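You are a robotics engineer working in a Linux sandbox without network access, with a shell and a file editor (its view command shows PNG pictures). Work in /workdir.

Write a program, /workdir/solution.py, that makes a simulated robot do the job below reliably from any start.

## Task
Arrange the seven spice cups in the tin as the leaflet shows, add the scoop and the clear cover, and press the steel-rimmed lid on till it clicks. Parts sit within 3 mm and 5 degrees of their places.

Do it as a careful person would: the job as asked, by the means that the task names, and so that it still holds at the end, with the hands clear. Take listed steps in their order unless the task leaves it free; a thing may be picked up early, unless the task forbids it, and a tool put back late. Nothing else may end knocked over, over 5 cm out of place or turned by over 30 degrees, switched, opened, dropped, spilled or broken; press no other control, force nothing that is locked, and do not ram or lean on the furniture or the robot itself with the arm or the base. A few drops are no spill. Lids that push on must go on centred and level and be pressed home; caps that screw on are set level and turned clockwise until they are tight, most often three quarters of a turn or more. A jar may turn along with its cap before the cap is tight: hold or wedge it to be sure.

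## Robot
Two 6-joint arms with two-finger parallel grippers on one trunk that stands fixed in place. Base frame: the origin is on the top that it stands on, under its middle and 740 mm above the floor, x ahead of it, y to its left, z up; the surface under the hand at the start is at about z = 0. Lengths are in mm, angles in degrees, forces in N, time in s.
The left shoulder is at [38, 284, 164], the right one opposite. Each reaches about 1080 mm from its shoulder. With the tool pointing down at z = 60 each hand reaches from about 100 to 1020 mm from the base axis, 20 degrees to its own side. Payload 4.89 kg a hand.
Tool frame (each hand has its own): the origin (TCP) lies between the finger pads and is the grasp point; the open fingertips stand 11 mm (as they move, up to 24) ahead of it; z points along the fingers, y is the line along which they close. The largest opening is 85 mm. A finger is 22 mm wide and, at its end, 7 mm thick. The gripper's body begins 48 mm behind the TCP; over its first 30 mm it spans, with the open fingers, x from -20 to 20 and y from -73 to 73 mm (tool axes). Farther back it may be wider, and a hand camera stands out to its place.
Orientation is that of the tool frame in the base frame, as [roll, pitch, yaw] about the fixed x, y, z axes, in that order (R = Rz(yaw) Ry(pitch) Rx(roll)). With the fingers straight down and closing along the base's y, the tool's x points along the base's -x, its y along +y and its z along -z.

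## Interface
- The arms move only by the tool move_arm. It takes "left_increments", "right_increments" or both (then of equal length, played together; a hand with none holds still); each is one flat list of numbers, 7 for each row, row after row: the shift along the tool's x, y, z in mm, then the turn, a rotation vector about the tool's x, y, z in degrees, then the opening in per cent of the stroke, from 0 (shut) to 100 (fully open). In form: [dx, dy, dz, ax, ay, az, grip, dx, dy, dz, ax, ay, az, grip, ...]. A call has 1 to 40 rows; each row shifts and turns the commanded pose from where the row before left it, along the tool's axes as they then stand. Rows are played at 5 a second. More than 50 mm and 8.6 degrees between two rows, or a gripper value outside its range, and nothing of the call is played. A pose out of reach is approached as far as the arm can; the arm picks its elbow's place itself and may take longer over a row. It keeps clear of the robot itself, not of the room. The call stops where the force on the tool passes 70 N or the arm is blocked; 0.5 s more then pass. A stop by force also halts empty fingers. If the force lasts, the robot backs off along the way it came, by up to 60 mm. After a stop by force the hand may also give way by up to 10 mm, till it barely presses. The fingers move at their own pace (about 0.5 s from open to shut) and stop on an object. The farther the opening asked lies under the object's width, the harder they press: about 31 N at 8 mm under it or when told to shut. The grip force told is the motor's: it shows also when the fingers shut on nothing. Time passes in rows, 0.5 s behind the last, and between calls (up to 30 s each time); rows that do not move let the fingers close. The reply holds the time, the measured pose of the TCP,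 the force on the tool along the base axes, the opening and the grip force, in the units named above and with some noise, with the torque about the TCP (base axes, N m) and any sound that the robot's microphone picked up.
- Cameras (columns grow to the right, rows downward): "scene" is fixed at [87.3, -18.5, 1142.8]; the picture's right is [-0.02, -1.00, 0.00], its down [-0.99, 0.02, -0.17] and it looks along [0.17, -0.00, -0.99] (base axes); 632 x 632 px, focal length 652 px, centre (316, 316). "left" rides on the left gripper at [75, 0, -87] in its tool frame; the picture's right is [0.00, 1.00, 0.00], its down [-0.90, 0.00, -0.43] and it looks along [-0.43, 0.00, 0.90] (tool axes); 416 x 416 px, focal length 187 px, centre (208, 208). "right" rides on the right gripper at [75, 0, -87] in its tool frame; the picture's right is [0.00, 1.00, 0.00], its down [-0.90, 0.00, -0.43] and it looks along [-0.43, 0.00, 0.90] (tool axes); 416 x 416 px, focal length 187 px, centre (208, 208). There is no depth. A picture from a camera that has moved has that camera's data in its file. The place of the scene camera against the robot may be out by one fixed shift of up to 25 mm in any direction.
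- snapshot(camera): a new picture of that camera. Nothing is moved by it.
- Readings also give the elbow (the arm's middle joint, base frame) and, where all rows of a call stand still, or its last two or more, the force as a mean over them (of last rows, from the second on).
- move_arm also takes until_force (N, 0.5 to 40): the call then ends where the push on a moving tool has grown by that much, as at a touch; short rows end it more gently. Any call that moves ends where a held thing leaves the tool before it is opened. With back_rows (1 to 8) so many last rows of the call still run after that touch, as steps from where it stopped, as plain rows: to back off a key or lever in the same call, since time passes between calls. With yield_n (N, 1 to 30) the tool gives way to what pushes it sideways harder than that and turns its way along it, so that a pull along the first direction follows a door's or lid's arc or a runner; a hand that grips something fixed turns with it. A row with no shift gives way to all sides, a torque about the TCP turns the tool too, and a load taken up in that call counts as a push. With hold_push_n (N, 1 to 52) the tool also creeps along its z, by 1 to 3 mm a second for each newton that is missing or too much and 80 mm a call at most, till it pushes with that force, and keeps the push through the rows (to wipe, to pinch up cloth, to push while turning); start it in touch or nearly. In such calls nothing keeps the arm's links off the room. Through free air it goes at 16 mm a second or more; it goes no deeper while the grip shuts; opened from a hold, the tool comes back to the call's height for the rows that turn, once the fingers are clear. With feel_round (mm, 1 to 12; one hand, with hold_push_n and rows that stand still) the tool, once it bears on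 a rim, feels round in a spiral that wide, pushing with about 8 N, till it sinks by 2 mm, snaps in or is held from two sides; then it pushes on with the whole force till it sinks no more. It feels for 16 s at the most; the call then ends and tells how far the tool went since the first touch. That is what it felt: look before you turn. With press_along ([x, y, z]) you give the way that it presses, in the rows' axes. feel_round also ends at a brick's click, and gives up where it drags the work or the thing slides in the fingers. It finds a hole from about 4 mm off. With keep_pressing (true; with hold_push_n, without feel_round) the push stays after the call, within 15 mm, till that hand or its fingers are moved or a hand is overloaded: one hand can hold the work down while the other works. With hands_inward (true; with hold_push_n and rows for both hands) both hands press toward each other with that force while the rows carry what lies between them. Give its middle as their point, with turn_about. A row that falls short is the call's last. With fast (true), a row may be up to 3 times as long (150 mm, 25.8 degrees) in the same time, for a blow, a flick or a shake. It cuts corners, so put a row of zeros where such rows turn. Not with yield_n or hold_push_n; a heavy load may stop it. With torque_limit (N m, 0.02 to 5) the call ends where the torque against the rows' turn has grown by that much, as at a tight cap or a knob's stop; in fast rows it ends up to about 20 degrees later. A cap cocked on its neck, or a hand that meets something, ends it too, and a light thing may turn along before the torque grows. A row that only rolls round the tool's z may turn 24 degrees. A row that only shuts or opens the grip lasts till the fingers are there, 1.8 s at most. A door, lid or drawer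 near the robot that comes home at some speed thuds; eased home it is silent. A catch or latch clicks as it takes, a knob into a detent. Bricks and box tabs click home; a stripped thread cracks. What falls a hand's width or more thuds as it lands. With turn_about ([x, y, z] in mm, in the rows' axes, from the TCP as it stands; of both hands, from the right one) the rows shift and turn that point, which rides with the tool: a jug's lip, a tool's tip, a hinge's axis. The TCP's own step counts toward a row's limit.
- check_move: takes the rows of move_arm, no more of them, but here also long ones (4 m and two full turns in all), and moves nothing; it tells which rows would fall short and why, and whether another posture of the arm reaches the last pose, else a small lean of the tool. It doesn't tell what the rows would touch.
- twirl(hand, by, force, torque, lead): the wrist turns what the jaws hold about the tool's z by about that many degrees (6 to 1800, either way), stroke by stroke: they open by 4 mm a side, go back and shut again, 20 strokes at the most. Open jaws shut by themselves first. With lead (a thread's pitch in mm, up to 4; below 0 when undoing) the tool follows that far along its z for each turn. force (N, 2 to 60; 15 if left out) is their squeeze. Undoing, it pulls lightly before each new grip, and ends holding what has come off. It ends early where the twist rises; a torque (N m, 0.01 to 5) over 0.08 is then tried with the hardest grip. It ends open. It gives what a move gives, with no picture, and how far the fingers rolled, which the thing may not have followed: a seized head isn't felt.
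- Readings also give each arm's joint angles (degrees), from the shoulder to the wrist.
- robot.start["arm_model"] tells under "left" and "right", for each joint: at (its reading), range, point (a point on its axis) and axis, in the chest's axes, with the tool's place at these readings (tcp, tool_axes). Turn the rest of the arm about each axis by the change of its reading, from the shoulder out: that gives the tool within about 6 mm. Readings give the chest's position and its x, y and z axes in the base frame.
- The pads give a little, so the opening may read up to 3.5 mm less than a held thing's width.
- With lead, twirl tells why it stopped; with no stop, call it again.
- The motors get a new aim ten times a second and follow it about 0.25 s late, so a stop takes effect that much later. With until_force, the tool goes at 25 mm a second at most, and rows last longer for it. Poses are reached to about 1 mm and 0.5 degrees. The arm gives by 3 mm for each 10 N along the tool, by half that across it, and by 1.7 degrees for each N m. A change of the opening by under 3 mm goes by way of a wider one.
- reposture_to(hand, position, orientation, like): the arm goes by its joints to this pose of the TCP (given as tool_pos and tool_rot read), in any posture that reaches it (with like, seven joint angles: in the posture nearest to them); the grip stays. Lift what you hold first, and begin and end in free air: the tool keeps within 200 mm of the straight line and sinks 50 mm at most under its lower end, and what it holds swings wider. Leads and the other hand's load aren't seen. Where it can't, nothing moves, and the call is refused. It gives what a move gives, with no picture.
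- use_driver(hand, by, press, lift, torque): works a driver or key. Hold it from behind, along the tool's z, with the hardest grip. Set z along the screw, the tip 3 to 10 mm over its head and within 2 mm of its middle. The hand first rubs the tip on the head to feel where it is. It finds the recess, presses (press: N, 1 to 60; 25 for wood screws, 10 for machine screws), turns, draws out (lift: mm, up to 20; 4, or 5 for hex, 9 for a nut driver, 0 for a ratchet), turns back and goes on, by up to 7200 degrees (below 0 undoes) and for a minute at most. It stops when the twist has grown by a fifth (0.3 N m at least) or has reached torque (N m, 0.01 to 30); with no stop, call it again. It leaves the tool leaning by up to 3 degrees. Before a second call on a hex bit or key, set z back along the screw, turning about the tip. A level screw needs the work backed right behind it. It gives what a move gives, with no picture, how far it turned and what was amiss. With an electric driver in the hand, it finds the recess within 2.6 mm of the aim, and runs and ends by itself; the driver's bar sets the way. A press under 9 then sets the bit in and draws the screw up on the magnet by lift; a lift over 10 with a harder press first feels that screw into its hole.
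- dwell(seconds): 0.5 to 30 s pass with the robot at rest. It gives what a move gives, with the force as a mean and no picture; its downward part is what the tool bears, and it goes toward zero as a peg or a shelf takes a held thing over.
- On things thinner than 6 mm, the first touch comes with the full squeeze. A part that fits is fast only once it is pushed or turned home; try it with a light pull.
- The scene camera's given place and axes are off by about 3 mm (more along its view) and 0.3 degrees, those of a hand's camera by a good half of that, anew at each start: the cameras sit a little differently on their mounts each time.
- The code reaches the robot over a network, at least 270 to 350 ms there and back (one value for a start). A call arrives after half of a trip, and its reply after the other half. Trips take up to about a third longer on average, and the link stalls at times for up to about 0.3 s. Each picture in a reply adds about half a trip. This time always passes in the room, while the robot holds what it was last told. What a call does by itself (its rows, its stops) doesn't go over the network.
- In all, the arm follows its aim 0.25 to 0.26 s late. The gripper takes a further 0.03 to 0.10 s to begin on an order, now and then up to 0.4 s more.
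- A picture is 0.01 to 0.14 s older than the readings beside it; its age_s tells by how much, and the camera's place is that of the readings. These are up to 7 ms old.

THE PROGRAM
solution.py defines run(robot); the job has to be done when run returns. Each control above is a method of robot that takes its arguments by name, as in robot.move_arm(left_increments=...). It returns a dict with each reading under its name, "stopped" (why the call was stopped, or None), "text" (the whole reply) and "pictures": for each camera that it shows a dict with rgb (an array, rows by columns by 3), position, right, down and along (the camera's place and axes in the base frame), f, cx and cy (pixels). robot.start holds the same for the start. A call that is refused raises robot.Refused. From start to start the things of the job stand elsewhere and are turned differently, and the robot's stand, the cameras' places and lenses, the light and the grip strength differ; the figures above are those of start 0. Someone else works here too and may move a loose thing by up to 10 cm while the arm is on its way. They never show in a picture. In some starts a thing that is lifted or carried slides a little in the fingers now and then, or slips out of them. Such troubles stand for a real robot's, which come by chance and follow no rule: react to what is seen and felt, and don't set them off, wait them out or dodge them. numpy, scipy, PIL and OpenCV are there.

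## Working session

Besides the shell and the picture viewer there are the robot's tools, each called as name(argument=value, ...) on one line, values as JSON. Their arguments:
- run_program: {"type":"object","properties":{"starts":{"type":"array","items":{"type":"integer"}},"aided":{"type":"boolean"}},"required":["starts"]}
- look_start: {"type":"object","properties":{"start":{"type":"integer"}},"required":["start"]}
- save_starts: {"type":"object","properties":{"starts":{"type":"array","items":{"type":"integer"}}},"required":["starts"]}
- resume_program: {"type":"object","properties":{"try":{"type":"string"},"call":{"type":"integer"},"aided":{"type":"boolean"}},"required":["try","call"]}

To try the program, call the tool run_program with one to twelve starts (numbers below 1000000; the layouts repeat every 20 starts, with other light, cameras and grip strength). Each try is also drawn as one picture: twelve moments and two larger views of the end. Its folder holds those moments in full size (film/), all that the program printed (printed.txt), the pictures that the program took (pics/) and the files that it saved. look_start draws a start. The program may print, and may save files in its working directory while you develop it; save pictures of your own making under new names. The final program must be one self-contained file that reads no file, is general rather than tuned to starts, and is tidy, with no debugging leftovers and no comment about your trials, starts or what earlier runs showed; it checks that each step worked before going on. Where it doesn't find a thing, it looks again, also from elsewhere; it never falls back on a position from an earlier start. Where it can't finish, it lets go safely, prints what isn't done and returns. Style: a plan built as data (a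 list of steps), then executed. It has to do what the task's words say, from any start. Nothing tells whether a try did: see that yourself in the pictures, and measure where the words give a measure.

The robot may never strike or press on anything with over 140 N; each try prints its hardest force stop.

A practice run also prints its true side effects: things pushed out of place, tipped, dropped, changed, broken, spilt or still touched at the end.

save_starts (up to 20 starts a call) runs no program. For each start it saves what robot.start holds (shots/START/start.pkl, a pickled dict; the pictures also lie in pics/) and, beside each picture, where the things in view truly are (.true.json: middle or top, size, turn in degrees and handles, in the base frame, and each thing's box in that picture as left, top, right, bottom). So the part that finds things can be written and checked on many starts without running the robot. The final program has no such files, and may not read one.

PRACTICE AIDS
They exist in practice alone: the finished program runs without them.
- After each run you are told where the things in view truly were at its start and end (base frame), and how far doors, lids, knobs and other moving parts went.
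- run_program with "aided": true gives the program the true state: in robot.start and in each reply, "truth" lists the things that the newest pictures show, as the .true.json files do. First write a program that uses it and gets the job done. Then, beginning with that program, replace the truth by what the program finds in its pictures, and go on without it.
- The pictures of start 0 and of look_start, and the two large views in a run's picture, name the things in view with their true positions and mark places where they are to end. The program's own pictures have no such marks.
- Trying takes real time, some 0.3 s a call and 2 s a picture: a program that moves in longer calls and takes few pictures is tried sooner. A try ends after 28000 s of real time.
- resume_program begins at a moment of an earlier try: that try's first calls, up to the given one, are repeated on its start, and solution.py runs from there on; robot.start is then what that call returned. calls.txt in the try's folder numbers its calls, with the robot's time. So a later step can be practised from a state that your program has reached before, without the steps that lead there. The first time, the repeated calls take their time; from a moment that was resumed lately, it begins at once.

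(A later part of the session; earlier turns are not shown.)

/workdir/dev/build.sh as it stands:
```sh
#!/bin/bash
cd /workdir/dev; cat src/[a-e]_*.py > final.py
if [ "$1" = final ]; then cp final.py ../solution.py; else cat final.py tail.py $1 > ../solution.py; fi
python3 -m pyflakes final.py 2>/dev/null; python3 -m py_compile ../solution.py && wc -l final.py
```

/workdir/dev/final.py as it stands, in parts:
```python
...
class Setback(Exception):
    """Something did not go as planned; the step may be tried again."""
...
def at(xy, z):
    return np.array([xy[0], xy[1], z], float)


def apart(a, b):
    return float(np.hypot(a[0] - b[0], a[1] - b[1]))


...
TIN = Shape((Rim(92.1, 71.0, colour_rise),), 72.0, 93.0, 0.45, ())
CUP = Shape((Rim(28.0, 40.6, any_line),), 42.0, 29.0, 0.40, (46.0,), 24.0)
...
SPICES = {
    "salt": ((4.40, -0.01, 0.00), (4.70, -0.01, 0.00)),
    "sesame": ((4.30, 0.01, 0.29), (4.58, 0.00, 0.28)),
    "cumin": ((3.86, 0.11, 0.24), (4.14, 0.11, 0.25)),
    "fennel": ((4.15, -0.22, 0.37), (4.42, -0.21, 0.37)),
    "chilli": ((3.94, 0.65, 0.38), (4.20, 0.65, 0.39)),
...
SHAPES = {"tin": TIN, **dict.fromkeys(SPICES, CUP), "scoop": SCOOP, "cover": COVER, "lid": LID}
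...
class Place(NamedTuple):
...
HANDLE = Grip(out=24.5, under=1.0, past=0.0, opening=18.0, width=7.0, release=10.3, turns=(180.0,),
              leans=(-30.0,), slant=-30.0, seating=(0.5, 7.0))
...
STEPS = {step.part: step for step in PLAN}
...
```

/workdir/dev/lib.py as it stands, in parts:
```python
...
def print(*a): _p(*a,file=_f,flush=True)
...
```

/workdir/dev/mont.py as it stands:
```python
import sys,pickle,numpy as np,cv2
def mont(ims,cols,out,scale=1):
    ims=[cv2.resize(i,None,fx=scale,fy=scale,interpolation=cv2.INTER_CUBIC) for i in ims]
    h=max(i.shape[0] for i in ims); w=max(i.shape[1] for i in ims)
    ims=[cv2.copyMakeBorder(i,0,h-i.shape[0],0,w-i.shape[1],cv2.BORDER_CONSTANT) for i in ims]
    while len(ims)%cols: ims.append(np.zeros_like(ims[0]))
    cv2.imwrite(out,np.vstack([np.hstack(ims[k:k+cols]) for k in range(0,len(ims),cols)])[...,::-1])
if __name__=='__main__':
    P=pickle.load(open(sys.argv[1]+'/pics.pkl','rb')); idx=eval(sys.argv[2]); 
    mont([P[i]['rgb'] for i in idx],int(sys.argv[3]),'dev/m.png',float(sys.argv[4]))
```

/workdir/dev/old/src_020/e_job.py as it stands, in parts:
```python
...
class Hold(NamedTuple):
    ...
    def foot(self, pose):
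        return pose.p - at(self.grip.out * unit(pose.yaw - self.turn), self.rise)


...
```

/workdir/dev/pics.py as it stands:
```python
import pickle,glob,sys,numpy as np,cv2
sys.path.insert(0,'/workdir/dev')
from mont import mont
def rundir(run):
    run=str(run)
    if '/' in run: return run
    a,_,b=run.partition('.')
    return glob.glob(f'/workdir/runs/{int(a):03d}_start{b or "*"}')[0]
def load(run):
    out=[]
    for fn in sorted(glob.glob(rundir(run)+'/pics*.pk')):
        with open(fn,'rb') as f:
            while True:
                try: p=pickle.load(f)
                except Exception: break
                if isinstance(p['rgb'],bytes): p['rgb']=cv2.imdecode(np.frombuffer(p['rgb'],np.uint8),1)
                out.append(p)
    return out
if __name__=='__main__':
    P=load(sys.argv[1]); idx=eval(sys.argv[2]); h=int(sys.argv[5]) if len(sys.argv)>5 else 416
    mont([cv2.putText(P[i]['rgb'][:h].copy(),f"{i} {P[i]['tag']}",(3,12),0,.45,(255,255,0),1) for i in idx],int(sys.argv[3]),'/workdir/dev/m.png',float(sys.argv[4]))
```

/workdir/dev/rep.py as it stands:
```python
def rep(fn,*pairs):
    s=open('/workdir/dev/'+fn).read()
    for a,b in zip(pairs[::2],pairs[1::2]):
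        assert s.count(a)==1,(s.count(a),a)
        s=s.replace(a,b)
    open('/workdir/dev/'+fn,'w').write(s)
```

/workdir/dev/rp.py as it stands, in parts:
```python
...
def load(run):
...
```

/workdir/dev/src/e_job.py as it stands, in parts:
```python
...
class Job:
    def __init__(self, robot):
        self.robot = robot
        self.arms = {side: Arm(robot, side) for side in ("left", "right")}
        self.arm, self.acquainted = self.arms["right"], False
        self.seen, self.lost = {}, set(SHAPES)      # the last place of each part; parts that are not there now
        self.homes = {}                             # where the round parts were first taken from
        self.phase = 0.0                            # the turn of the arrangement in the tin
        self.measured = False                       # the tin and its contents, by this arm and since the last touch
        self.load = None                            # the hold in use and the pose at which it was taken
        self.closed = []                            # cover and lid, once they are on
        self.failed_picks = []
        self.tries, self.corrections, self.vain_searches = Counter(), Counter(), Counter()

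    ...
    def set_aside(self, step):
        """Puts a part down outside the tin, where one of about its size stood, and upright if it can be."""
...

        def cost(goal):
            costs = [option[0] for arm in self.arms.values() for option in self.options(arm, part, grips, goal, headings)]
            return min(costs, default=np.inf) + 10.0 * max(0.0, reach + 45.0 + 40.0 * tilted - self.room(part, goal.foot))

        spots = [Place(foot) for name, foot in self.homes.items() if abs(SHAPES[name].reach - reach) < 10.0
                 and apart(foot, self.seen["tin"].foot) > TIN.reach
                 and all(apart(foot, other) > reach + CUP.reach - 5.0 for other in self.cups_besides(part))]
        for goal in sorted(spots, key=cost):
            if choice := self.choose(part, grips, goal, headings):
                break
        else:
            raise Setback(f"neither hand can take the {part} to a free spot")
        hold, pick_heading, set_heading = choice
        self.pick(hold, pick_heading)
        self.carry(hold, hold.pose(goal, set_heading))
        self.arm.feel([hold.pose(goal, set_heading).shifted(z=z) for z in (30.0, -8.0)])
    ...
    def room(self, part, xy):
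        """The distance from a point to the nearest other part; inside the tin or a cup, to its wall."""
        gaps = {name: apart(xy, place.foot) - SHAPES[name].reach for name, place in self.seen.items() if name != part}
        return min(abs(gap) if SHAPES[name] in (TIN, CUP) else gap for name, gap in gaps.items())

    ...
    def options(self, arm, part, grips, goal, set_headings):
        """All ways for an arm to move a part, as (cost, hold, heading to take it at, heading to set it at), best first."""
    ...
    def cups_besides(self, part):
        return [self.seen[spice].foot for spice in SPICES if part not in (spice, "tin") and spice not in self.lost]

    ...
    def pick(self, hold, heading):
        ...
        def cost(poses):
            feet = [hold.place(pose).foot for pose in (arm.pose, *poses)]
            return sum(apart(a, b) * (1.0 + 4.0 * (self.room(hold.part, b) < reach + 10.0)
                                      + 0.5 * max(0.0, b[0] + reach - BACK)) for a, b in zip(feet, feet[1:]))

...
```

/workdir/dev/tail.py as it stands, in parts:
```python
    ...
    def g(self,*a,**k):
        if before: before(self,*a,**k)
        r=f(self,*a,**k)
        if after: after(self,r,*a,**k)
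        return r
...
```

run_program(starts=[133], aided=true)

```text
start 133: the program ran to its end; ended at 190 s after 529 calls; force stops 0; side effects: none; picture: runs/043_start133/film.png
truly, at the start (base frame, mm): round spice tin middle [309.0, -49.0, 36.0], turned -95.0 degrees; salt cup middle [399.0, 126.0, 25.0], turned 90.0 degrees; turmeric cup middle [221.0, 215.0, 25.0], turned 90.0 degrees; mustard seed cup middle [399.0, 304.0, 25.0], turned 90.0 degrees; fennel cup middle [221.0, 304.0, 25.0], turned 90.0 degrees; cumin cup middle [399.0, 215.0, 25.0], turned 90.0 degrees; sesame cup middle [310.0, 304.0, 25.0], turned 90.0 degrees; clear inner cover middle [241.0, -279.0, 15.0], turned 89.0 degrees; steel-rimmed lid middle [449.0, -284.0, 23.0], turned 89.0 degrees; spice tin leaflet middle [593.0, 82.0, 133.0], turned -87.0 degrees; yellow dishcloth middle [440.0, 506.0, 18.0]; long maroon tray middle [349.0, -281.0, 7.0], turned -91.0 degrees
truly, at the end (base frame, mm): round spice tin middle [309.0, -49.0, 36.0], turned -95.0 degrees; salt cup middle [399.0, 126.0, 25.0], turned 90.0 degrees; turmeric cup middle [221.0, 215.0, 25.0], turned 90.0 degrees; mustard seed cup middle [399.0, 304.0, 25.0], turned 90.0 degrees; chilli cup middle [105.0, 15.0, 21.0], turned 36.0 degrees; fennel cup middle [221.0, 304.0, 25.0], turned 90.0 degrees; cumin cup middle [399.0, 215.0, 25.0], turned 90.0 degrees; sesame cup middle [310.0, 304.0, 25.0], turned 90.0 degrees; clear inner cover middle [241.0, -279.0, 15.0], turned 89.0 degrees; steel-rimmed lid middle [449.0, -284.0, 23.0], turned 89.0 degrees; spice tin leaflet middle [593.0, 82.0, 133.0], turned -87.0 degrees; square blue tray middle [310.0, 215.0, 7.0], turned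 -90.0 degrees
right [  60.1 -419.9]
       440   390   340   290   240   190   140    90    40   -10   -60  -110  -160  -210  -260  -310  -360
 480 3467X 2644X 1829X 1023X  240X  109     2     3     3     3     3     3     4     4     4     5     5 
 430 3128X 2290X 1458X  634X  171X   37     2     2     3     3     3     3     4     4     4     5     5 
 380 2827X 1975X 1127X  285X  110X    2     2     2     2     3     3     3     4     4     4     5     5 
 330 2566X 1701X  839X  198X   56     2     2     2     2     2     3     3     3     4     4     5     5 
 280 2346X 1470X  596X  155X   11     2     2     2     2     2     3     3     3     4     4     5    47 
 230 2169X 1284X  399X  120X    1     1     2     2     2     2     2     3     3     4     4    45   212X
 180 2037X 1144X  252X   94X    1     1     1     1     2     2     2     2     3     3     9   100   787X
 130 1949X 1052X  226X   77X    1X    1     1     1     1     1     2     2     2     3    41   369X 1191X
  80 1907X 1008X  218X   69X    1X    1     1     1     1X    1X    1X    1     2     2    57   529X 1375X
left [ 60.1 420.1]
       440   390   340   290   240   190   140    90    40   -10   -60  -110  -160  -210  -260  -310  -360
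 480    4     4     4     5     5     5     6     6     6    11    15    18    21    24    27    29    31 
 430    3     4     4     5     5     5     6     6     9    14    18    21    24    27    30    32    34 
 380    3     4     4     5     5     5     6     7    13    17    21    25    28    30    33    35    37 
 330    3    39    60    64    49    17     6    11    16    21    25    28    31    34    36    38    40 
 280   89   331X  545X  574X  414X  107X   56    16    21    26    29    33    35    38    40    42    43 
 230  660X 1113X 1384X 1421X 1217X  813X  277X   69    26    31    34    37    40    42    44    45    47 
 180 1284X 1848X 2212X 2265X 1986X 1477X  837X  130X   46    36    39    42    44    46    48    49    50X
 130 1775X 2485X 3013X 3100X 2675X 2015X 1261X  469X   86X   42    45    47    49    51    52    53X   54X
  80 2045X 2882X 3677X 3874X 3142X 2323X 1489X  648X  109X   49X   51    53    54    55    56    74X   97X
```

```bash
cd /workdir/dev; python3 - <<'E'
from rep import rep
rep('src/e_job.py', """        def cost(goal):
            costs = [option[0] for arm in self.arms.values() for option in self.options(arm, part, grips, goal, headings)]
            return min(costs, default=np.inf) + 10.0 * max(0.0, reach + 45.0 + 40.0 * tilted - self.room(part, goal.foot))

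        spots = [Place(foot) for name, foot in self.homes.items() if abs(SHAPES[name].reach - reach) < 10.0
                 and apart(foot, self.seen["tin"].foot) > TIN.reach
                 and all(apart(foot, other) > reach + CUP.reach - 5.0 for other in self.cups_besides(part))]
        for goal in sorted(spots, key=cost):
            if choice := self.choose(part, grips, goal, headings):
                break
        else:
            raise Setback(f"neither hand can take the {part} to a free spot")
        hold, pick_heading, set_heading = choice
        self.pick(hold, pick_heading)
""", """        def cost(spot):
            goal = Place(self.homes[spot])
            costs = [option[0] for arm in self.arms.values() for option in self.options(arm, part, grips, goal, headings)]
            return (min(costs, default=np.inf) + 10.0 * max(0.0, reach + 45.0 + 40.0 * tilted - self.room(part, goal.foot))
                    + apart(goal.foot, self.seen["tin"].foot) + 400.0 * self.stopovers[part, spot])

        spots = [name for name, foot in self.homes.items() if abs(SHAPES[name].reach - reach) < 10.0
                 and apart(foot, self.seen["tin"].foot) > TIN.reach
                 and all(apart(foot, other) > reach + CUP.reach - 5.0 for other in self.cups_besides(part))]
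        for spot in sorted(spots, key=cost):
            goal = Place(self.homes[spot])
            if choice := self.choose(part, grips, goal, headings):
                break
        else:
            raise Setback(f"neither hand can take the {part} to a free spot")
        hold, pick_heading, set_heading = choice
        self.pick(hold, pick_heading)
        self.stopovers[part, spot] += 1
""", """        self.failed_picks = []
""", """        self.failed_picks = []                      # as hold and yaw
        self.stopovers = Counter()                  # how often a part was set aside at another one's home
""")
E
./build.sh final
cat > spots.py <<'E'
exec(open('/workdir/dev/final.py').read())
import pickle
np.set_printoptions(suppress=True,precision=0)
L=pickle.load(open('layouts.pk','rb'))
import glob
st=pickle.load(open(sorted(glob.glob('/workdir/shots/*/start.pkl'))[0],'rb'))
class R: start=st
TN={'tin':'round spice tin','scoop':'spice scoop','cover':'clear inner cover','lid':'steel-rimmed lid',**{s:s+' cup' for s in SPICES}}
class Got(Exception): pass
for k,T in L.items():
    job=Job(R)
    for n,t in TN.items():
        if t in T: job.seen[n]=Place(at(T[t]['centre'],T[t]['foot_top_z'][0]),T[t]['yaw'] if n=='scoop' else 0.)
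    job.lost=set()
    job.seen.setdefault('scoop',Place(at((231,381),0),341.))
    for s in SPICES:
        if s in job.seen: job.homes[s]=job.seen[s].foot
        job.seen[s]=job.goal(STEPS[s])
    def choose(part,grips,goal,headings): raise Got(goal)
    job.choose=choose
    step=STEPS['scoop']
    def direct(): return [round(min([o[0] for o in job.options(a,'scoop',[HANDLE],job.goal(step),[-90.])],default=9999)) for a in job.arms.values()]
    d=direct(); was=job.seen['scoop']
    try: job.set_aside(step)
    except Got as g:
        job.seen['scoop']=Place(g.args[0].foot,-90.)
        print(k,'tin',job.seen['tin'].foot[:2],'scoop',was.foot[:2],was.heading,'direct l/r',d,'-> spot',g.args[0].foot[:2],direct())
E
python3 spots.py
```

```text
1251 final.py
0 tin [335. -88.] scoop [168. 290.] -73.0 direct l/r [9999, 220] -> spot [271.  76.] [236, 157]
1 tin [388.   0.] scoop [162. 120.] -115.0 direct l/r [316, 154] -> spot [346. 181.] [212, 156]
2 tin [374.  -4.] scoop [566. 359.] -4.0 direct l/r [780, 902] -> spot [169.  78.] [330, 156]
3 tin [437.  -1.] scoop [197. 124.] 42.0 direct l/r [208, 202] -> spot [449. 176.] [209, 181]
4 tin [ 369. -120.] scoop [574. 312.] -28.0 direct l/r [740, 1021] -> spot [453.  69.] [223, 158]
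5 tin [375.  41.] scoop [141. 161.] 131.0 direct l/r [204, 160] -> spot [449. 226.] [208, 313]
6 tin [282. -92.] scoop [526. -66.] -95.0 direct l/r [918, 845] -> spot [271.  76.] [240, 156]
7 tin [ 358. -127.] scoop [305.  91.] -143.0 direct l/r [222, 156] -> spot [449.  76.] [224, 158]
8 tin [408. -48.] scoop [554. 351.] -147.0 direct l/r [9999, 9999] -> spot [449. 126.] [215, 157]
9 tin [304. -54.] scoop [ 65. 251.] -76.0 direct l/r [9999, 156] -> spot [399. 126.] [224, 157]
10 tin [369. -38.] scoop [518.   1.] -89.0 direct l/r [279, 217] -> spot [192.  -2.] [245, 156]
11 tin [355. -35.] scoop [518.   7.] 119.0 direct l/r [9999, 9999] -> spot [449. 126.] [218, 157]
12 tin [276.  12.] scoop [353. 245.] 81.0 direct l/r [219, 197] -> spot [459. -74.] [232, 157]
13 tin [309. -49.] scoop [241. 377.] -17.0 direct l/r [9999, 259] -> spot [399. 126.] [223, 157]
14 tin [401.  -2.] scoop [174.  66.] -90.0 direct l/r [302, 156] -> spot [449. 176.] [211, 181]
15 tin [423.  12.] scoop [286. 293.] -22.0 direct l/r [2049, 159] -> spot [456. 196.] [208, 244]
16 tin [324.  58.] scoop [ 62. 273.] 105.0 direct l/r [293, 196] -> spot [399. 226.] [211, 248]
17 tin [ 159. -205.] scoop [153.  74.] -53.0 direct l/r [720, 158] -> spot [ 400. -120.] [263, 158]
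18 tin [283. -95.] scoop [412. 338.] -143.0 direct l/r [230, 1417] -> spot [471. -76.] [239, 158]
19 tin [391. -53.] scoop [450. 396.] 81.0 direct l/r [217, 198] -> spot [449. 126.] [216, 157]
```

```bash
cd /workdir/runs; for d in 036_* 037_* 038_* 039_* 041_*; do e=$(grep "ERR" $d/log.txt | grep scoo | grep -v LOST | head -1 | sed 's/.*salt \(\[[^]]*\]\).*scoo/salt \1 scoop/'); [ -n "$e" ] && echo "$d $e"; done | cut -c1-100
```

```text
036_start110 salt [-0.1 -0.5  0.5] scoop [-0.5 -0.9 -0.2] 0.0
036_start111 salt [-1.4 -0.1  1. ] scoop [-0.2 -0.6  0.3] 0.5
036_start112 salt [ 0.9 -0.3  0.4] scoop [ 1.  -3.  -0.5] 0.48639542387184065
036_start113 salt [ 1.7 -0.   1.7] scoop [ 1.8 -0.2 -0.4] 0.5
036_start114 salt [-0.2  0.3  0.1] scoop [-0.3  1.  -0.6] 0.0
036_start115 salt [ 0.2 -0.4  0.5] scoop [-0.3 -1.6 -0.1] 0.0
036_start116 salt [ 1.1  0.6 -0.2] scoop [ 2.2  2.  -0.9] 0.0
036_start117 salt [0.6 0.5 0.2] scoop [ 0.4 -0.1 -0.3] 0.21352796269172813
036_start118 salt [-0.8  0.6  0.7] scoop [-0.8  0.8 -0.1] 0.40881343753687815
036_start119 salt [-0.8 -0.5 -0.2] scoop [-0.7  0.1 -1.3] 0.03531987219412258
037_start100 salt [ 1.1 -0.1  0.4] scoop [ 1.  -0.7 -0.4] 0.4075262794920036
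037_start102 salt [-0.2  0.2  0.7] scoop [ 0.4 -0.7  0.1] 0.5
037_start103 salt [-0.4 -0.1  0.5] scoop [ 0.1 -1.  -0.2] 0.0
037_start105 salt [-0.2 -0.2 -0. ] scoop [ 0.2  0.9 -0.7] 0.3084958044501036
041_start103 salt [ 0.5 -0.1  0.3] scoop [-0.3  1.8 -0.3] 0.0019337532021381776
041_start112 salt [ 0.5 -0.1  0.4] scoop [ 1.8 -1.7 -0.5] 0.0
041_start114 salt [-1.1  0.8  0.3] scoop [-1.1  0.6 -0.2] 0.5
041_start118 salt [0.2 0.2 0.3] scoop [-1.3  0.8 -0.7] 0.31979776267280613
```

```bash
cd /workdir/dev; cat scoopchk.py; cat endcheck.py
```

```text
import sys,glob,json,cv2
from final import *
from mont import mont
np.set_printoptions(suppress=True,precision=1)
d=glob.glob(f'/workdir/runs/{sys.argv[1]}')[0]; names=sys.argv[2].split(','); V=[];T=[]
for n in names:
    f=glob.glob(f'{d}/pics/{n}_*.png')[0]; j=json.load(open(f[:-3]+'json')); rgb=cv2.imread(f)[...,::-1].copy()
    T.append(cv2.putText(rgb[:300].copy(),n,(3,12),0,.45,(255,255,0),1))
mont(T,4,'m.png',1.0); print(j)
import sys,glob,re,numpy as np,os
# reads the last truths from the dev log pictures
from pics import load
for d in sorted(glob.glob(f'/workdir/runs/{int(sys.argv[1]):03d}_start*')):
    print(os.path.basename(d), os.listdir(d)[:12]); break
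```

run_program(starts=[150,151,152,153,154,155,156,157,158,159])

```text
start 150: the program ran to its end; ended at 878 s after 498 calls; force stops 0; side effects: none; picture: runs/044_start150/film.png
truly, at the start (base frame, mm): round spice tin middle [369.0, -38.0, 36.0], turned -88.0 degrees; salt cup middle [307.0, 171.0, 25.0], turned 7.0 degrees; turmeric cup middle [192.0, -2.0, 21.0], turned 145.0 degrees; mustard seed cup middle [454.0, 331.0, 25.0], turned 95.0 degrees; chilli cup middle [129.0, 106.0, 21.0], turned -146.0 degrees; fennel cup middle [277.0, 316.0, 25.0], turned 95.0 degrees; cumin cup middle [402.0, 241.0, 25.0], turned 32.0 degrees; sesame cup middle [109.0, 245.0, 21.0], turned 103.0 degrees; spice scoop middle [518.0, 1.0, 8.0], turned -89.0 degrees; clear inner cover middle [282.0, -303.0, 15.0], turned 77.0 degrees; steel-rimmed lid middle [485.0, -350.0, 23.0], turned 77.0 degrees; spice tin leaflet middle [660.0, 58.0, 133.0], turned -89.0 degrees; square blue tray middle [373.0, 235.0, 7.0], turned -85.0 degrees; stone mortar middle [700.0, -490.0, 45.0], turned -90.0 degrees; long maroon tray middle [388.0, -327.0, 7.0], turned -103.0 degrees; lid middle [690.0, -640.0, 126.0], turned -90.0 degrees
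truly, at the end (base frame, mm): round spice tin middle [368.0, -38.0, 36.0], turned -88.0 degrees; salt cup middle [369.0, -38.0, 25.0], turned -12.0 degrees; turmeric cup middle [369.0, -97.0, 25.0], turned 132.0 degrees; mustard seed cup middle [420.0, -68.0, 25.0], turned 53.0 degrees; chilli cup middle [420.0, -9.0, 25.0], turned 167.0 degrees; fennel cup middle [368.0, 22.0, 25.0], turned 114.0 degrees; cumin cup middle [317.0, -8.0, 25.0], turned -59.0 degrees; sesame cup middle [317.0, -68.0, 25.0], turned 41.0 degrees; spice scoop middle [369.0, -39.0, 36.0], turned -90.0 degrees; clear inner cover middle [368.0, -38.0, 57.0], turned 47.0 degrees; steel-rimmed lid middle [368.0, -38.0, 79.0], turned 87.0 degrees; spice tin leaflet middle [660.0, 58.0, 133.0], turned -89.0 degrees; square blue tray middle [373.0, 235.0, 7.0], turned -85.0 degrees; long maroon tray middle [388.0, -327.0, 7.0], turned -103.0 degrees
The tin is filled and its lid has clicked home.

start 151: the program ran to its end; ended at 1100 s after 596 calls; force stops 0; side effects: none; picture: runs/044_start151/film.png
truly, at the start (base frame, mm): round spice tin middle [355.0, -35.0, 36.0], turned -92.0 degrees; salt cup middle [449.0, 126.0, 25.0], turned 90.0 degrees; turmeric cup middle [118.0, 176.0, 21.0], turned -87.0 degrees; mustard seed cup middle [449.0, 304.0, 25.0], turned 90.0 degrees; chilli cup middle [158.0, -46.0, 21.0], turned 7.0 degrees; fennel cup middle [271.0, 304.0, 25.0], turned 90.0 degrees; cumin cup middle [346.0, 197.0, 25.0], turned 149.0 degrees; sesame cup middle [360.0, 304.0, 25.0], turned 90.0 degrees; spice scoop middle [518.0, 7.0, 8.0], turned 119.0 degrees; clear inner cover middle [292.0, -310.0, 15.0], turned 90.0 degrees; steel-rimmed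 lid middle [500.0, -310.0, 23.0], turned 90.0 degrees; spice tin leaflet middle [655.0, 112.0, 133.0], turned -89.0 degrees; square blue tray middle [360.0, 215.0, 7.0], turned -90.0 degrees; long maroon tray middle [400.0, -310.0, 7.0], turned -90.0 degrees; stone mortar middle [700.0, -490.0, 45.0], turned -90.0 degrees
truly, at the end (base frame, mm): round spice tin middle [357.0, -36.0, 36.0], turned -91.0 degrees; salt cup middle [356.0, -35.0, 25.0], turned 81.0 degrees; turmeric cup middle [356.0, -96.0, 25.0], turned -80.0 degrees; mustard seed cup middle [409.0, -66.0, 25.0], turned 51.0 degrees; chilli cup middle [409.0, -6.0, 25.0], turned -24.0 degrees; fennel cup middle [357.0, 24.0, 25.0], turned 110.0 degrees; cumin cup middle [304.0, -6.0, 25.0], turned 52.0 degrees; sesame cup middle [305.0, -66.0, 25.0], turned -41.0 degrees; spice scoop middle [357.0, -36.0, 36.0], turned -89.0 degrees; clear inner cover middle [356.0, -36.0, 57.0], turned 60.0 degrees; steel-rimmed lid middle [357.0, -36.0, 79.0], turned 120.0 degrees; square blue tray middle [360.0, 215.0, 7.0], turned -90.0 degrees; spice tin leaflet middle [655.0, 112.0, 133.0], turned -89.0 degrees; long maroon tray middle [400.0, -310.0, 7.0], turned -90.0 degrees
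The tin is filled and its lid has clicked home.

start 152: the program ran to its end; ended at 1168 s after 643 calls; force stops 0; side effects: none; picture: runs/044_start152/film.png
truly, at the start (base frame, mm): round spice tin middle [276.0, 12.0, 36.0], turned 79.0 degrees; salt cup middle [417.0, 272.0, 25.0], turned 73.0 degrees; turmeric cup middle [289.0, 293.0, 25.0], turned 91.0 degrees; mustard seed cup middle [124.0, 241.0, 21.0], turned 168.0 degrees; chilli cup middle [459.0, -74.0, 21.0], turned 63.0 degrees; fennel cup middle [287.0, 382.0, 25.0], turned 91.0 degrees; cumin cup middle [469.0, 50.0, 21.0], turned -138.0 degrees; sesame cup middle [416.0, 367.0, 25.0], turned -159.0 degrees; spice scoop middle [353.0, 245.0, 12.0], turned 81.0 degrees; clear inner cover middle [269.0, -267.0, 15.0], turned 79.0 degrees; steel-rimmed lid middle [473.0, -307.0, 23.0], turned 79.0 degrees; spice tin leaflet middle [643.0, 88.0, 133.0], turned -93.0 degrees; square blue tray middle [378.0, 295.0, 7.0], turned -89.0 degrees; long maroon tray middle [375.0, -288.0, 7.0], turned -101.0 degrees; stone mortar middle [700.0, -440.0, 45.0], turned -90.0 degrees; yellow dishcloth middle [490.0, 556.0, 18.0]
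truly, at the end (base frame, mm): round spice tin middle [275.0, 11.0, 36.0], turned 78.0 degrees; salt cup middle [275.0, 12.0, 25.0], turned 89.0 degrees; turmeric cup middle [275.0, -49.0, 25.0], turned 133.0 degrees; mustard seed cup middle [328.0, -19.0, 25.0], turned 55.0 degrees; chilli cup middle [328.0, 41.0, 25.0], turned 121.0 degrees; fennel cup middle [275.0, 71.0, 25.0], turned 88.0 degrees; cumin cup middle [223.0, 41.0, 25.0], turned -151.0 degrees; sesame cup middle [224.0, -18.0, 25.0], turned -159.0 degrees; spice scoop middle [276.0, 11.0, 36.0], turned -90.0 degrees; clear inner cover middle [274.0, 12.0, 57.0], turned 49.0 degrees; steel-rimmed lid middle [275.0, 11.0, 79.0], turned 139.0 degrees; square blue tray middle [378.0, 295.0, 7.0], turned -89.0 degrees; long maroon tray middle [375.0, -288.0, 7.0], turned -101.0 degrees; spice tin leaflet middle [643.0, 88.0, 133.0], turned -93.0 degrees
salt: it is not where it was
The tin is filled and its lid has clicked home.

start 153: the program ran to its end; ended at 1091 s after 602 calls; force stops 0; side effects: none; picture: runs/044_start153/film.png
truly, at the start (base frame, mm): round spice tin middle [309.0, -49.0, 36.0], turned -95.0 degrees; salt cup middle [399.0, 126.0, 25.0], turned 90.0 degrees; turmeric cup middle [221.0, 215.0, 25.0], turned 90.0 degrees; mustard seed cup middle [399.0, 304.0, 25.0], turned 90.0 degrees; chilli cup middle [105.0, 15.0, 21.0], turned 36.0 degrees; fennel cup middle [221.0, 304.0, 25.0], turned 90.0 degrees; cumin cup middle [399.0, 215.0, 25.0], turned 90.0 degrees; sesame cup middle [310.0, 304.0, 25.0], turned 90.0 degrees; spice scoop middle [241.0, 377.0, 8.0], turned -17.0 degrees; clear inner cover middle [241.0, -279.0, 15.0],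 turned 89.0 degrees; steel-rimmed lid middle [449.0, -283.0, 23.0], turned 89.0 degrees; spice tin leaflet middle [593.0, 82.0, 133.0], turned -87.0 degrees; yellow dishcloth middle [440.0, 506.0, 18.0]; long maroon tray middle [349.0, -281.0, 7.0], turned -91.0 degrees
truly, at the end (base frame, mm): round spice tin middle [309.0, -50.0, 36.0], turned -95.0 degrees; salt cup middle [308.0, -51.0, 25.0], turned 87.0 degrees; turmeric cup middle [309.0, -111.0, 25.0], turned 108.0 degrees; mustard seed cup middle [360.0, -81.0, 25.0], turned 2.0 degrees; chilli cup middle [361.0, -21.0, 25.0], turned -4.0 degrees; fennel cup middle [309.0, 8.0, 25.0], turned 112.0 degrees; cumin cup middle [257.0, -21.0, 25.0], turned -179.0 degrees; sesame cup middle [257.0, -81.0, 25.0], turned 100.0 degrees; spice scoop middle [308.0, -51.0, 36.0], turned -90.0 degrees; clear inner cover middle [309.0, -50.0, 57.0], turned 69.0 degrees; steel-rimmed lid middle [309.0, -50.0, 79.0], turned 79.0 degrees; long maroon tray middle [349.0, -281.0, 7.0], turned -91.0 degrees; spice tin leaflet middle [593.0, 82.0, 133.0], turned -87.0 degrees; square blue tray middle [310.0, 216.0, 7.0], turned -90.0 degrees
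The tin is filled and its lid has clicked home.

start 154: the program ran to its end; ended at 1341 s after 742 calls; force stops 0; side effects: none; picture: runs/044_start154/film.png
truly, at the start (base frame, mm): round spice tin middle [401.0, -2.0, 36.0], turned 167.0 degrees; salt cup middle [449.0, 176.0, 25.0], turned 90.0 degrees; turmeric cup middle [243.0, 42.0, 21.0], turned 82.0 degrees; mustard seed cup middle [449.0, 354.0, 25.0], turned 90.0 degrees; chilli cup middle [271.0, 176.0, 25.0], turned 90.0 degrees; fennel cup middle [271.0, 354.0, 25.0], turned 90.0 degrees; cumin cup middle [449.0, 265.0, 25.0], turned 90.0 degrees; sesame cup middle [132.0, 212.0, 21.0], turned 90.0 degrees; spice scoop middle [174.0, 66.0, 8.0], turned -90.0 degrees; clear inner cover middle [303.0, -247.0, 15.0], turned 92.0 degrees; steel-rimmed lid middle [511.0, -241.0, 23.0], turned 92.0 degrees; spice tin leaflet middle [655.0, 106.0, 133.0], turned -91.0 degrees; long maroon tray middle [411.0, -244.0, 7.0], turned -88.0 degrees; square blue tray middle [360.0, 265.0, 7.0], turned -90.0 degrees; yellow dishcloth middle [490.0, 556.0, 18.0]; stone mortar middle [700.0, -440.0, 45.0], turned -90.0 degrees
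truly, at the end (base frame, mm): round spice tin middle [402.0, -4.0, 36.0], turned 168.0 degrees; salt cup middle [403.0, -3.0, 25.0], turned 82.0 degrees; turmeric cup middle [404.0, -64.0, 25.0], turned 20.0 degrees; mustard seed cup middle [455.0, -33.0, 25.0], turned 41.0 degrees; chilli cup middle [453.0, 27.0, 25.0], turned 53.0 degrees; fennel cup middle [401.0, 56.0, 25.0], turned 112.0 degrees; cumin cup middle [349.0, 25.0, 25.0], turned -9.0 degrees; sesame cup middle [350.0, -36.0, 25.0], turned 37.0 degrees; spice scoop middle [401.0, -4.0, 36.0], turned -89.0 degrees; clear inner cover middle [402.0, -5.0, 57.0], turned 172.0 degrees; steel-rimmed lid middle [402.0, -4.0, 79.0], turned 177.0 degrees; spice tin leaflet middle [655.0, 106.0, 133.0], turned -91.0 degrees; long maroon tray middle [411.0, -244.0, 7.0], turned -88.0 degrees; square blue tray middle [360.0, 265.0, 7.0], turned -90.0 degrees
cover: it is caught above its place
lid: stopped in row 18 (right hand): the held thing left the tool
The tin is filled and its lid has clicked home.

start 155: the program ran to its end; ended at 1196 s after 675 calls; force stops 0; side effects: none; picture: runs/044_start155/film.png
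truly, at the start (base frame, mm): round spice tin middle [423.0, 12.0, 36.0], turned 82.0 degrees; salt cup middle [456.0, 196.0, 25.0], turned 89.0 degrees; turmeric cup middle [170.0, 238.0, 21.0], turned -56.0 degrees; mustard seed cup middle [458.0, 374.0, 25.0], turned 89.0 degrees; chilli cup middle [287.0, 223.0, 25.0], turned -176.0 degrees; fennel cup middle [280.0, 376.0, 25.0], turned 89.0 degrees; cumin cup middle [259.0, 60.0, 21.0], turned 60.0 degrees; sesame cup middle [369.0, 375.0, 25.0], turned 89.0 degrees; spice scoop middle [286.0, 293.0, 12.0], turned -22.0 degrees; clear inner cover middle [297.0, -240.0, 15.0], turned 90.0 degrees; steel-rimmed lid middle [505.0, -240.0, 23.0], turned 90.0 degrees; spice tin leaflet middle [653.0, 117.0, 133.0], turned -87.0 degrees; yellow dishcloth middle [490.0, 556.0, 18.0]; long maroon tray middle [405.0, -240.0, 7.0], turned -90.0 degrees; square blue tray middle [368.0, 286.0, 7.0], turned -91.0 degrees; red checked cloth middle [302.0, 570.0, 24.0]
truly, at the end (base frame, mm): round spice tin middle [424.0, 10.0, 36.0], turned 84.0 degrees; salt cup middle [425.0, 9.0, 25.0], turned 84.0 degrees; turmeric cup middle [424.0, -49.0, 25.0], turned -46.0 degrees; mustard seed cup middle [477.0, -19.0, 25.0], turned 43.0 degrees; chilli cup middle [476.0, 41.0, 25.0], turned -128.0 degrees; fennel cup middle [423.0, 71.0, 25.0], turned 70.0 degrees; cumin cup middle [371.0, 40.0, 25.0], turned 58.0 degrees; sesame cup middle [372.0, -21.0, 25.0], turned 86.0 degrees; spice scoop middle [426.0, 8.0, 36.0], turned -89.0 degrees; clear inner cover middle [426.0, 10.0, 57.0], turned 171.0 degrees; steel-rimmed lid middle [424.0, 10.0, 79.0], turned 141.0 degrees; spice tin leaflet middle [653.0, 117.0,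 133.0], turned -87.0 degrees; long maroon tray middle [405.0, -240.0, 7.0], turned -90.0 degrees; square blue tray middle [368.0, 286.0, 7.0], turned -91.0 degrees
The tin is filled and its lid has clicked home.

start 156: the program ran to its end; ended at 3328 s after 1336 calls; force stops 0; side effects: none; picture: runs/044_start156/film.png
truly, at the start (base frame, mm): round spice tin middle [324.0, 58.0, 36.0], turned -95.0 degrees; salt cup middle [399.0, 226.0, 25.0], turned 90.0 degrees; turmeric cup middle [221.0, 315.0, 25.0], turned 90.0 degrees; mustard seed cup middle [399.0, 404.0, 25.0], turned 90.0 degrees; chilli cup middle [221.0, 226.0, 25.0], turned 90.0 degrees; fennel cup middle [163.0, 116.0, 21.0], turned 95.0 degrees; cumin cup middle [399.0, 315.0, 25.0], turned 90.0 degrees; sesame cup middle [310.0, 404.0, 25.0], turned 90.0 degrees; spice scoop middle [62.0, 273.0, 8.0], turned 105.0 degrees; clear inner cover middle [237.0, -177.0, 15.0], turned 90.0 degrees; steel-rimmed lid middle [445.0, -178.0, 23.0], turned 90.0 degrees; spice tin leaflet middle [579.0, 216.0, 133.0], turned -88.0 degrees; red checked cloth middle [252.0, 620.0, 24.0]; yellow dishcloth middle [440.0, 606.0, 18.0]; long maroon tray middle [345.0, -177.0, 7.0], turned -90.0 degrees; square blue tray middle [310.0, 315.0, 7.0], turned -90.0 degrees
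truly, at the end (base frame, mm): round spice tin middle [326.0, 56.0, 36.0], turned -94.0 degrees; salt cup middle [326.0, 56.0, 25.0], turned 75.0 degrees; turmeric cup middle [326.0, -4.0, 25.0], turned 102.0 degrees; mustard seed cup middle [379.0, 28.0, 25.0], turned 40.0 degrees; chilli cup middle [378.0, 87.0, 25.0], turned 55.0 degrees; fennel cup middle [324.0, 117.0, 25.0], turned 114.0 degrees; cumin cup middle [274.0, 85.0, 25.0], turned -165.0 degrees; sesame cup middle [274.0, 26.0, 25.0], turned -51.0 degrees; spice scoop middle [70.0, 307.0, 8.0], turned 117.0 degrees; clear inner cover middle [237.0, -177.0, 15.0], turned 90.0 degrees; steel-rimmed lid middle [445.0, -178.0, 23.0], turned 90.0 degrees; spice tin leaflet middle [579.0, 216.0, 133.0], turned -88.0 degrees; long maroon tray middle [345.0, -177.0, 7.0], turned -90.0 degrees; square blue tray middle [310.0, 315.0, 7.0], turned -90.0 degrees
scoop: stopped in row 1 (right hand): the held thing left the tool
scoop: neither hand can take the scoop to a free spot
scoop: neither hand can take the scoop to a free spot
scoop: neither hand can take the scoop to a free spot
scoop: neither hand can take the scoop to a free spot
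scoop: neither hand can take the scoop to a free spot
scoop: neither hand can take the scoop to a free spot
scoop: neither hand can take the scoop to a free spot
scoop: neither hand can take the scoop to a free spot
scoop: neither hand can take the scoop to a free spot
Not done: scoop, cover, lid

start 157: the program ran to its end; ended at 991 s after 574 calls; force stops 0; side effects: none; picture: runs/044_start157/film.png
truly, at the start (base frame, mm): round spice tin middle [159.0, -205.0, 36.0], turned 102.0 degrees; salt cup middle [400.0, -120.0, 21.0], turned 72.0 degrees; turmeric cup middle [327.0, 67.0, 25.0], turned 46.0 degrees; mustard seed cup middle [451.0, 168.0, 25.0], turned 91.0 degrees; chilli cup middle [462.0, -247.0, 21.0], turned 36.0 degrees; fennel cup middle [273.0, 166.0, 25.0], turned 91.0 degrees; cumin cup middle [440.0, 5.0, 25.0], turned -124.0 degrees; sesame cup middle [362.0, 167.0, 25.0], turned 91.0 degrees; spice scoop middle [153.0, 74.0, 8.0], turned -53.0 degrees; clear inner cover middle [296.0, -451.0, 15.0], turned 91.0 degrees; steel-rimmed lid middle [504.0, -449.0, 23.0], turned 91.0 degrees; spice tin leaflet middle [650.0, -26.0, 133.0], turned -89.0 degrees; long maroon tray middle [404.0, -450.0, 7.0], turned -89.0 degrees; square blue tray middle [363.0, 78.0, 7.0], turned -89.0 degrees; yellow dishcloth middle [490.0, 356.0, 18.0]
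truly, at the end (base frame, mm): round spice tin middle [157.0, -208.0, 36.0], turned 100.0 degrees; salt cup middle [157.0, -208.0, 25.0], turned 58.0 degrees; turmeric cup middle [158.0, -267.0, 25.0], turned 9.0 degrees; mustard seed cup middle [208.0, -239.0, 25.0], turned 69.0 degrees; chilli cup middle [209.0, -178.0, 25.0], turned 104.0 degrees; fennel cup middle [157.0, -148.0, 25.0], turned 12.0 degrees; cumin cup middle [105.0, -178.0, 25.0], turned -134.0 degrees; sesame cup middle [105.0, -237.0, 25.0], turned -49.0 degrees; spice scoop middle [156.0, -207.0, 36.0], turned -90.0 degrees; clear inner cover middle [157.0, -208.0, 57.0], turned -169.0 degrees; steel-rimmed lid middle [157.0, -208.0, 79.0], turned 21.0 degrees; long maroon tray middle [404.0, -450.0, 7.0], turned -89.0 degrees; square blue tray middle [363.0, 78.0, 7.0], turned -89.0 degrees
salt: it is not where it was
The tin is filled and its lid has clicked home.

start 158: the program ran to its end; ended at 1143 s after 605 calls; force stops 0; side effects: none; picture: runs/044_start158/film.png
truly, at the start (base frame, mm): round spice tin middle [283.0, -95.0, 36.0], turned -6.0 degrees; salt cup middle [471.0, -76.0, 21.0], turned -59.0 degrees; turmeric cup middle [83.0, 91.0, 21.0], turned 134.0 degrees; mustard seed cup middle [449.0, 254.0, 25.0], turned 90.0 degrees; chilli cup middle [347.0, 122.0, 25.0], turned 129.0 degrees; fennel cup middle [271.0, 254.0, 25.0], turned 90.0 degrees; sesame cup middle [360.0, 254.0, 25.0], turned 90.0 degrees; spice scoop middle [412.0, 338.0, 8.0], turned -143.0 degrees; clear inner cover middle [298.0, -331.0, 15.0], turned 91.0 degrees; steel-rimmed lid middle [506.0, -329.0, 23.0], turned 91.0 degrees; spice tin leaflet middle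 [664.0, 30.0, 133.0], turned -91.0 degrees; yellow dishcloth middle [490.0, 456.0, 18.0]; long maroon tray middle [406.0, -330.0, 7.0], turned -89.0 degrees; red checked cloth middle [302.0, 470.0, 24.0]; square blue tray middle [360.0, 165.0, 7.0], turned -90.0 degrees
truly, at the end (base frame, mm): round spice tin middle [281.0, -96.0, 36.0], turned -7.0 degrees; salt cup middle [280.0, -96.0, 25.0], turned -46.0 degrees; turmeric cup middle [281.0, -155.0, 25.0], turned 159.0 degrees; mustard seed cup middle [333.0, -127.0, 25.0], turned -2.0 degrees; chilli cup middle [333.0, -66.0, 25.0], turned 103.0 degrees; fennel cup middle [281.0, -35.0, 25.0], turned 109.0 degrees; cumin cup middle [229.0, -65.0, 25.0], turned -157.0 degrees; sesame cup middle [229.0, -125.0, 25.0], turned 78.0 degrees; spice scoop middle [280.0, -97.0, 36.0], turned -90.0 degrees; clear inner cover middle [281.0, -96.0, 57.0], turned 61.0 degrees; steel-rimmed lid middle [281.0, -96.0, 79.0], turned 91.0 degrees; long maroon tray middle [406.0, -330.0, 7.0], turned -89.0 degrees; square blue tray middle [360.0, 165.0, 7.0], turned -90.0 degrees; spice tin leaflet middle [664.0, 30.0, 133.0], turned -91.0 degrees
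The tin is filled and its lid has clicked home.

start 159: the program ran to its end; ended at 1040 s after 567 calls; force stops 0; side effects: none; picture: runs/044_start159/film.png
truly, at the start (base frame, mm): round spice tin middle [391.0, -53.0, 36.0], turned -93.0 degrees; salt cup middle [449.0, 126.0, 25.0], turned 90.0 degrees; turmeric cup middle [159.0, -81.0, 21.0], turned 124.0 degrees; mustard seed cup middle [449.0, 304.0, 25.0], turned 90.0 degrees; chilli cup middle [271.0, 126.0, 25.0], turned 90.0 degrees; fennel cup middle [217.0, 24.0, 21.0], turned -112.0 degrees; cumin cup middle [137.0, 139.0, 21.0], turned -118.0 degrees; sesame cup middle [360.0, 304.0, 25.0], turned 90.0 degrees; spice scoop middle [450.0, 396.0, 8.0], turned 81.0 degrees; clear inner cover middle [298.0, -289.0, 15.0], turned 91.0 degrees; steel-rimmed lid middle [505.0, -286.0, 23.0], turned 91.0 degrees; spice tin leaflet middle [625.0, 72.0, 133.0], turned -94.0 degrees; yellow dishcloth middle [490.0, 506.0, 18.0]; long maroon tray middle [406.0, -287.0, 7.0], turned -89.0 degrees; square blue tray middle [360.0, 215.0, 7.0], turned -90.0 degrees
truly, at the end (base frame, mm): round spice tin middle [394.0, -55.0, 36.0], turned -91.0 degrees; salt cup middle [394.0, -54.0, 25.0], turned 83.0 degrees; turmeric cup middle [397.0, -115.0, 25.0], turned 150.0 degrees; mustard seed cup middle [447.0, -84.0, 25.0], turned 52.0 degrees; chilli cup middle [446.0, -24.0, 25.0], turned 60.0 degrees; fennel cup middle [393.0, 6.0, 25.0], turned -82.0 degrees; cumin cup middle [341.0, -26.0, 25.0], turned 136.0 degrees; sesame cup middle [343.0, -86.0, 25.0], turned 47.0 degrees; spice scoop middle [394.0, -56.0, 36.0], turned -88.0 degrees; clear inner cover middle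 [395.0, -55.0, 57.0], turned 62.0 degrees; steel-rimmed lid middle [394.0, -55.0, 79.0], turned 122.0 degrees; spice tin leaflet middle [625.0, 72.0, 133.0], turned -94.0 degrees; long maroon tray middle [406.0, -287.0, 7.0], turned -89.0 degrees; square blue tray middle [360.0, 215.0, 7.0], turned -90.0 degrees
The tin is filled and its lid has clicked home.
```

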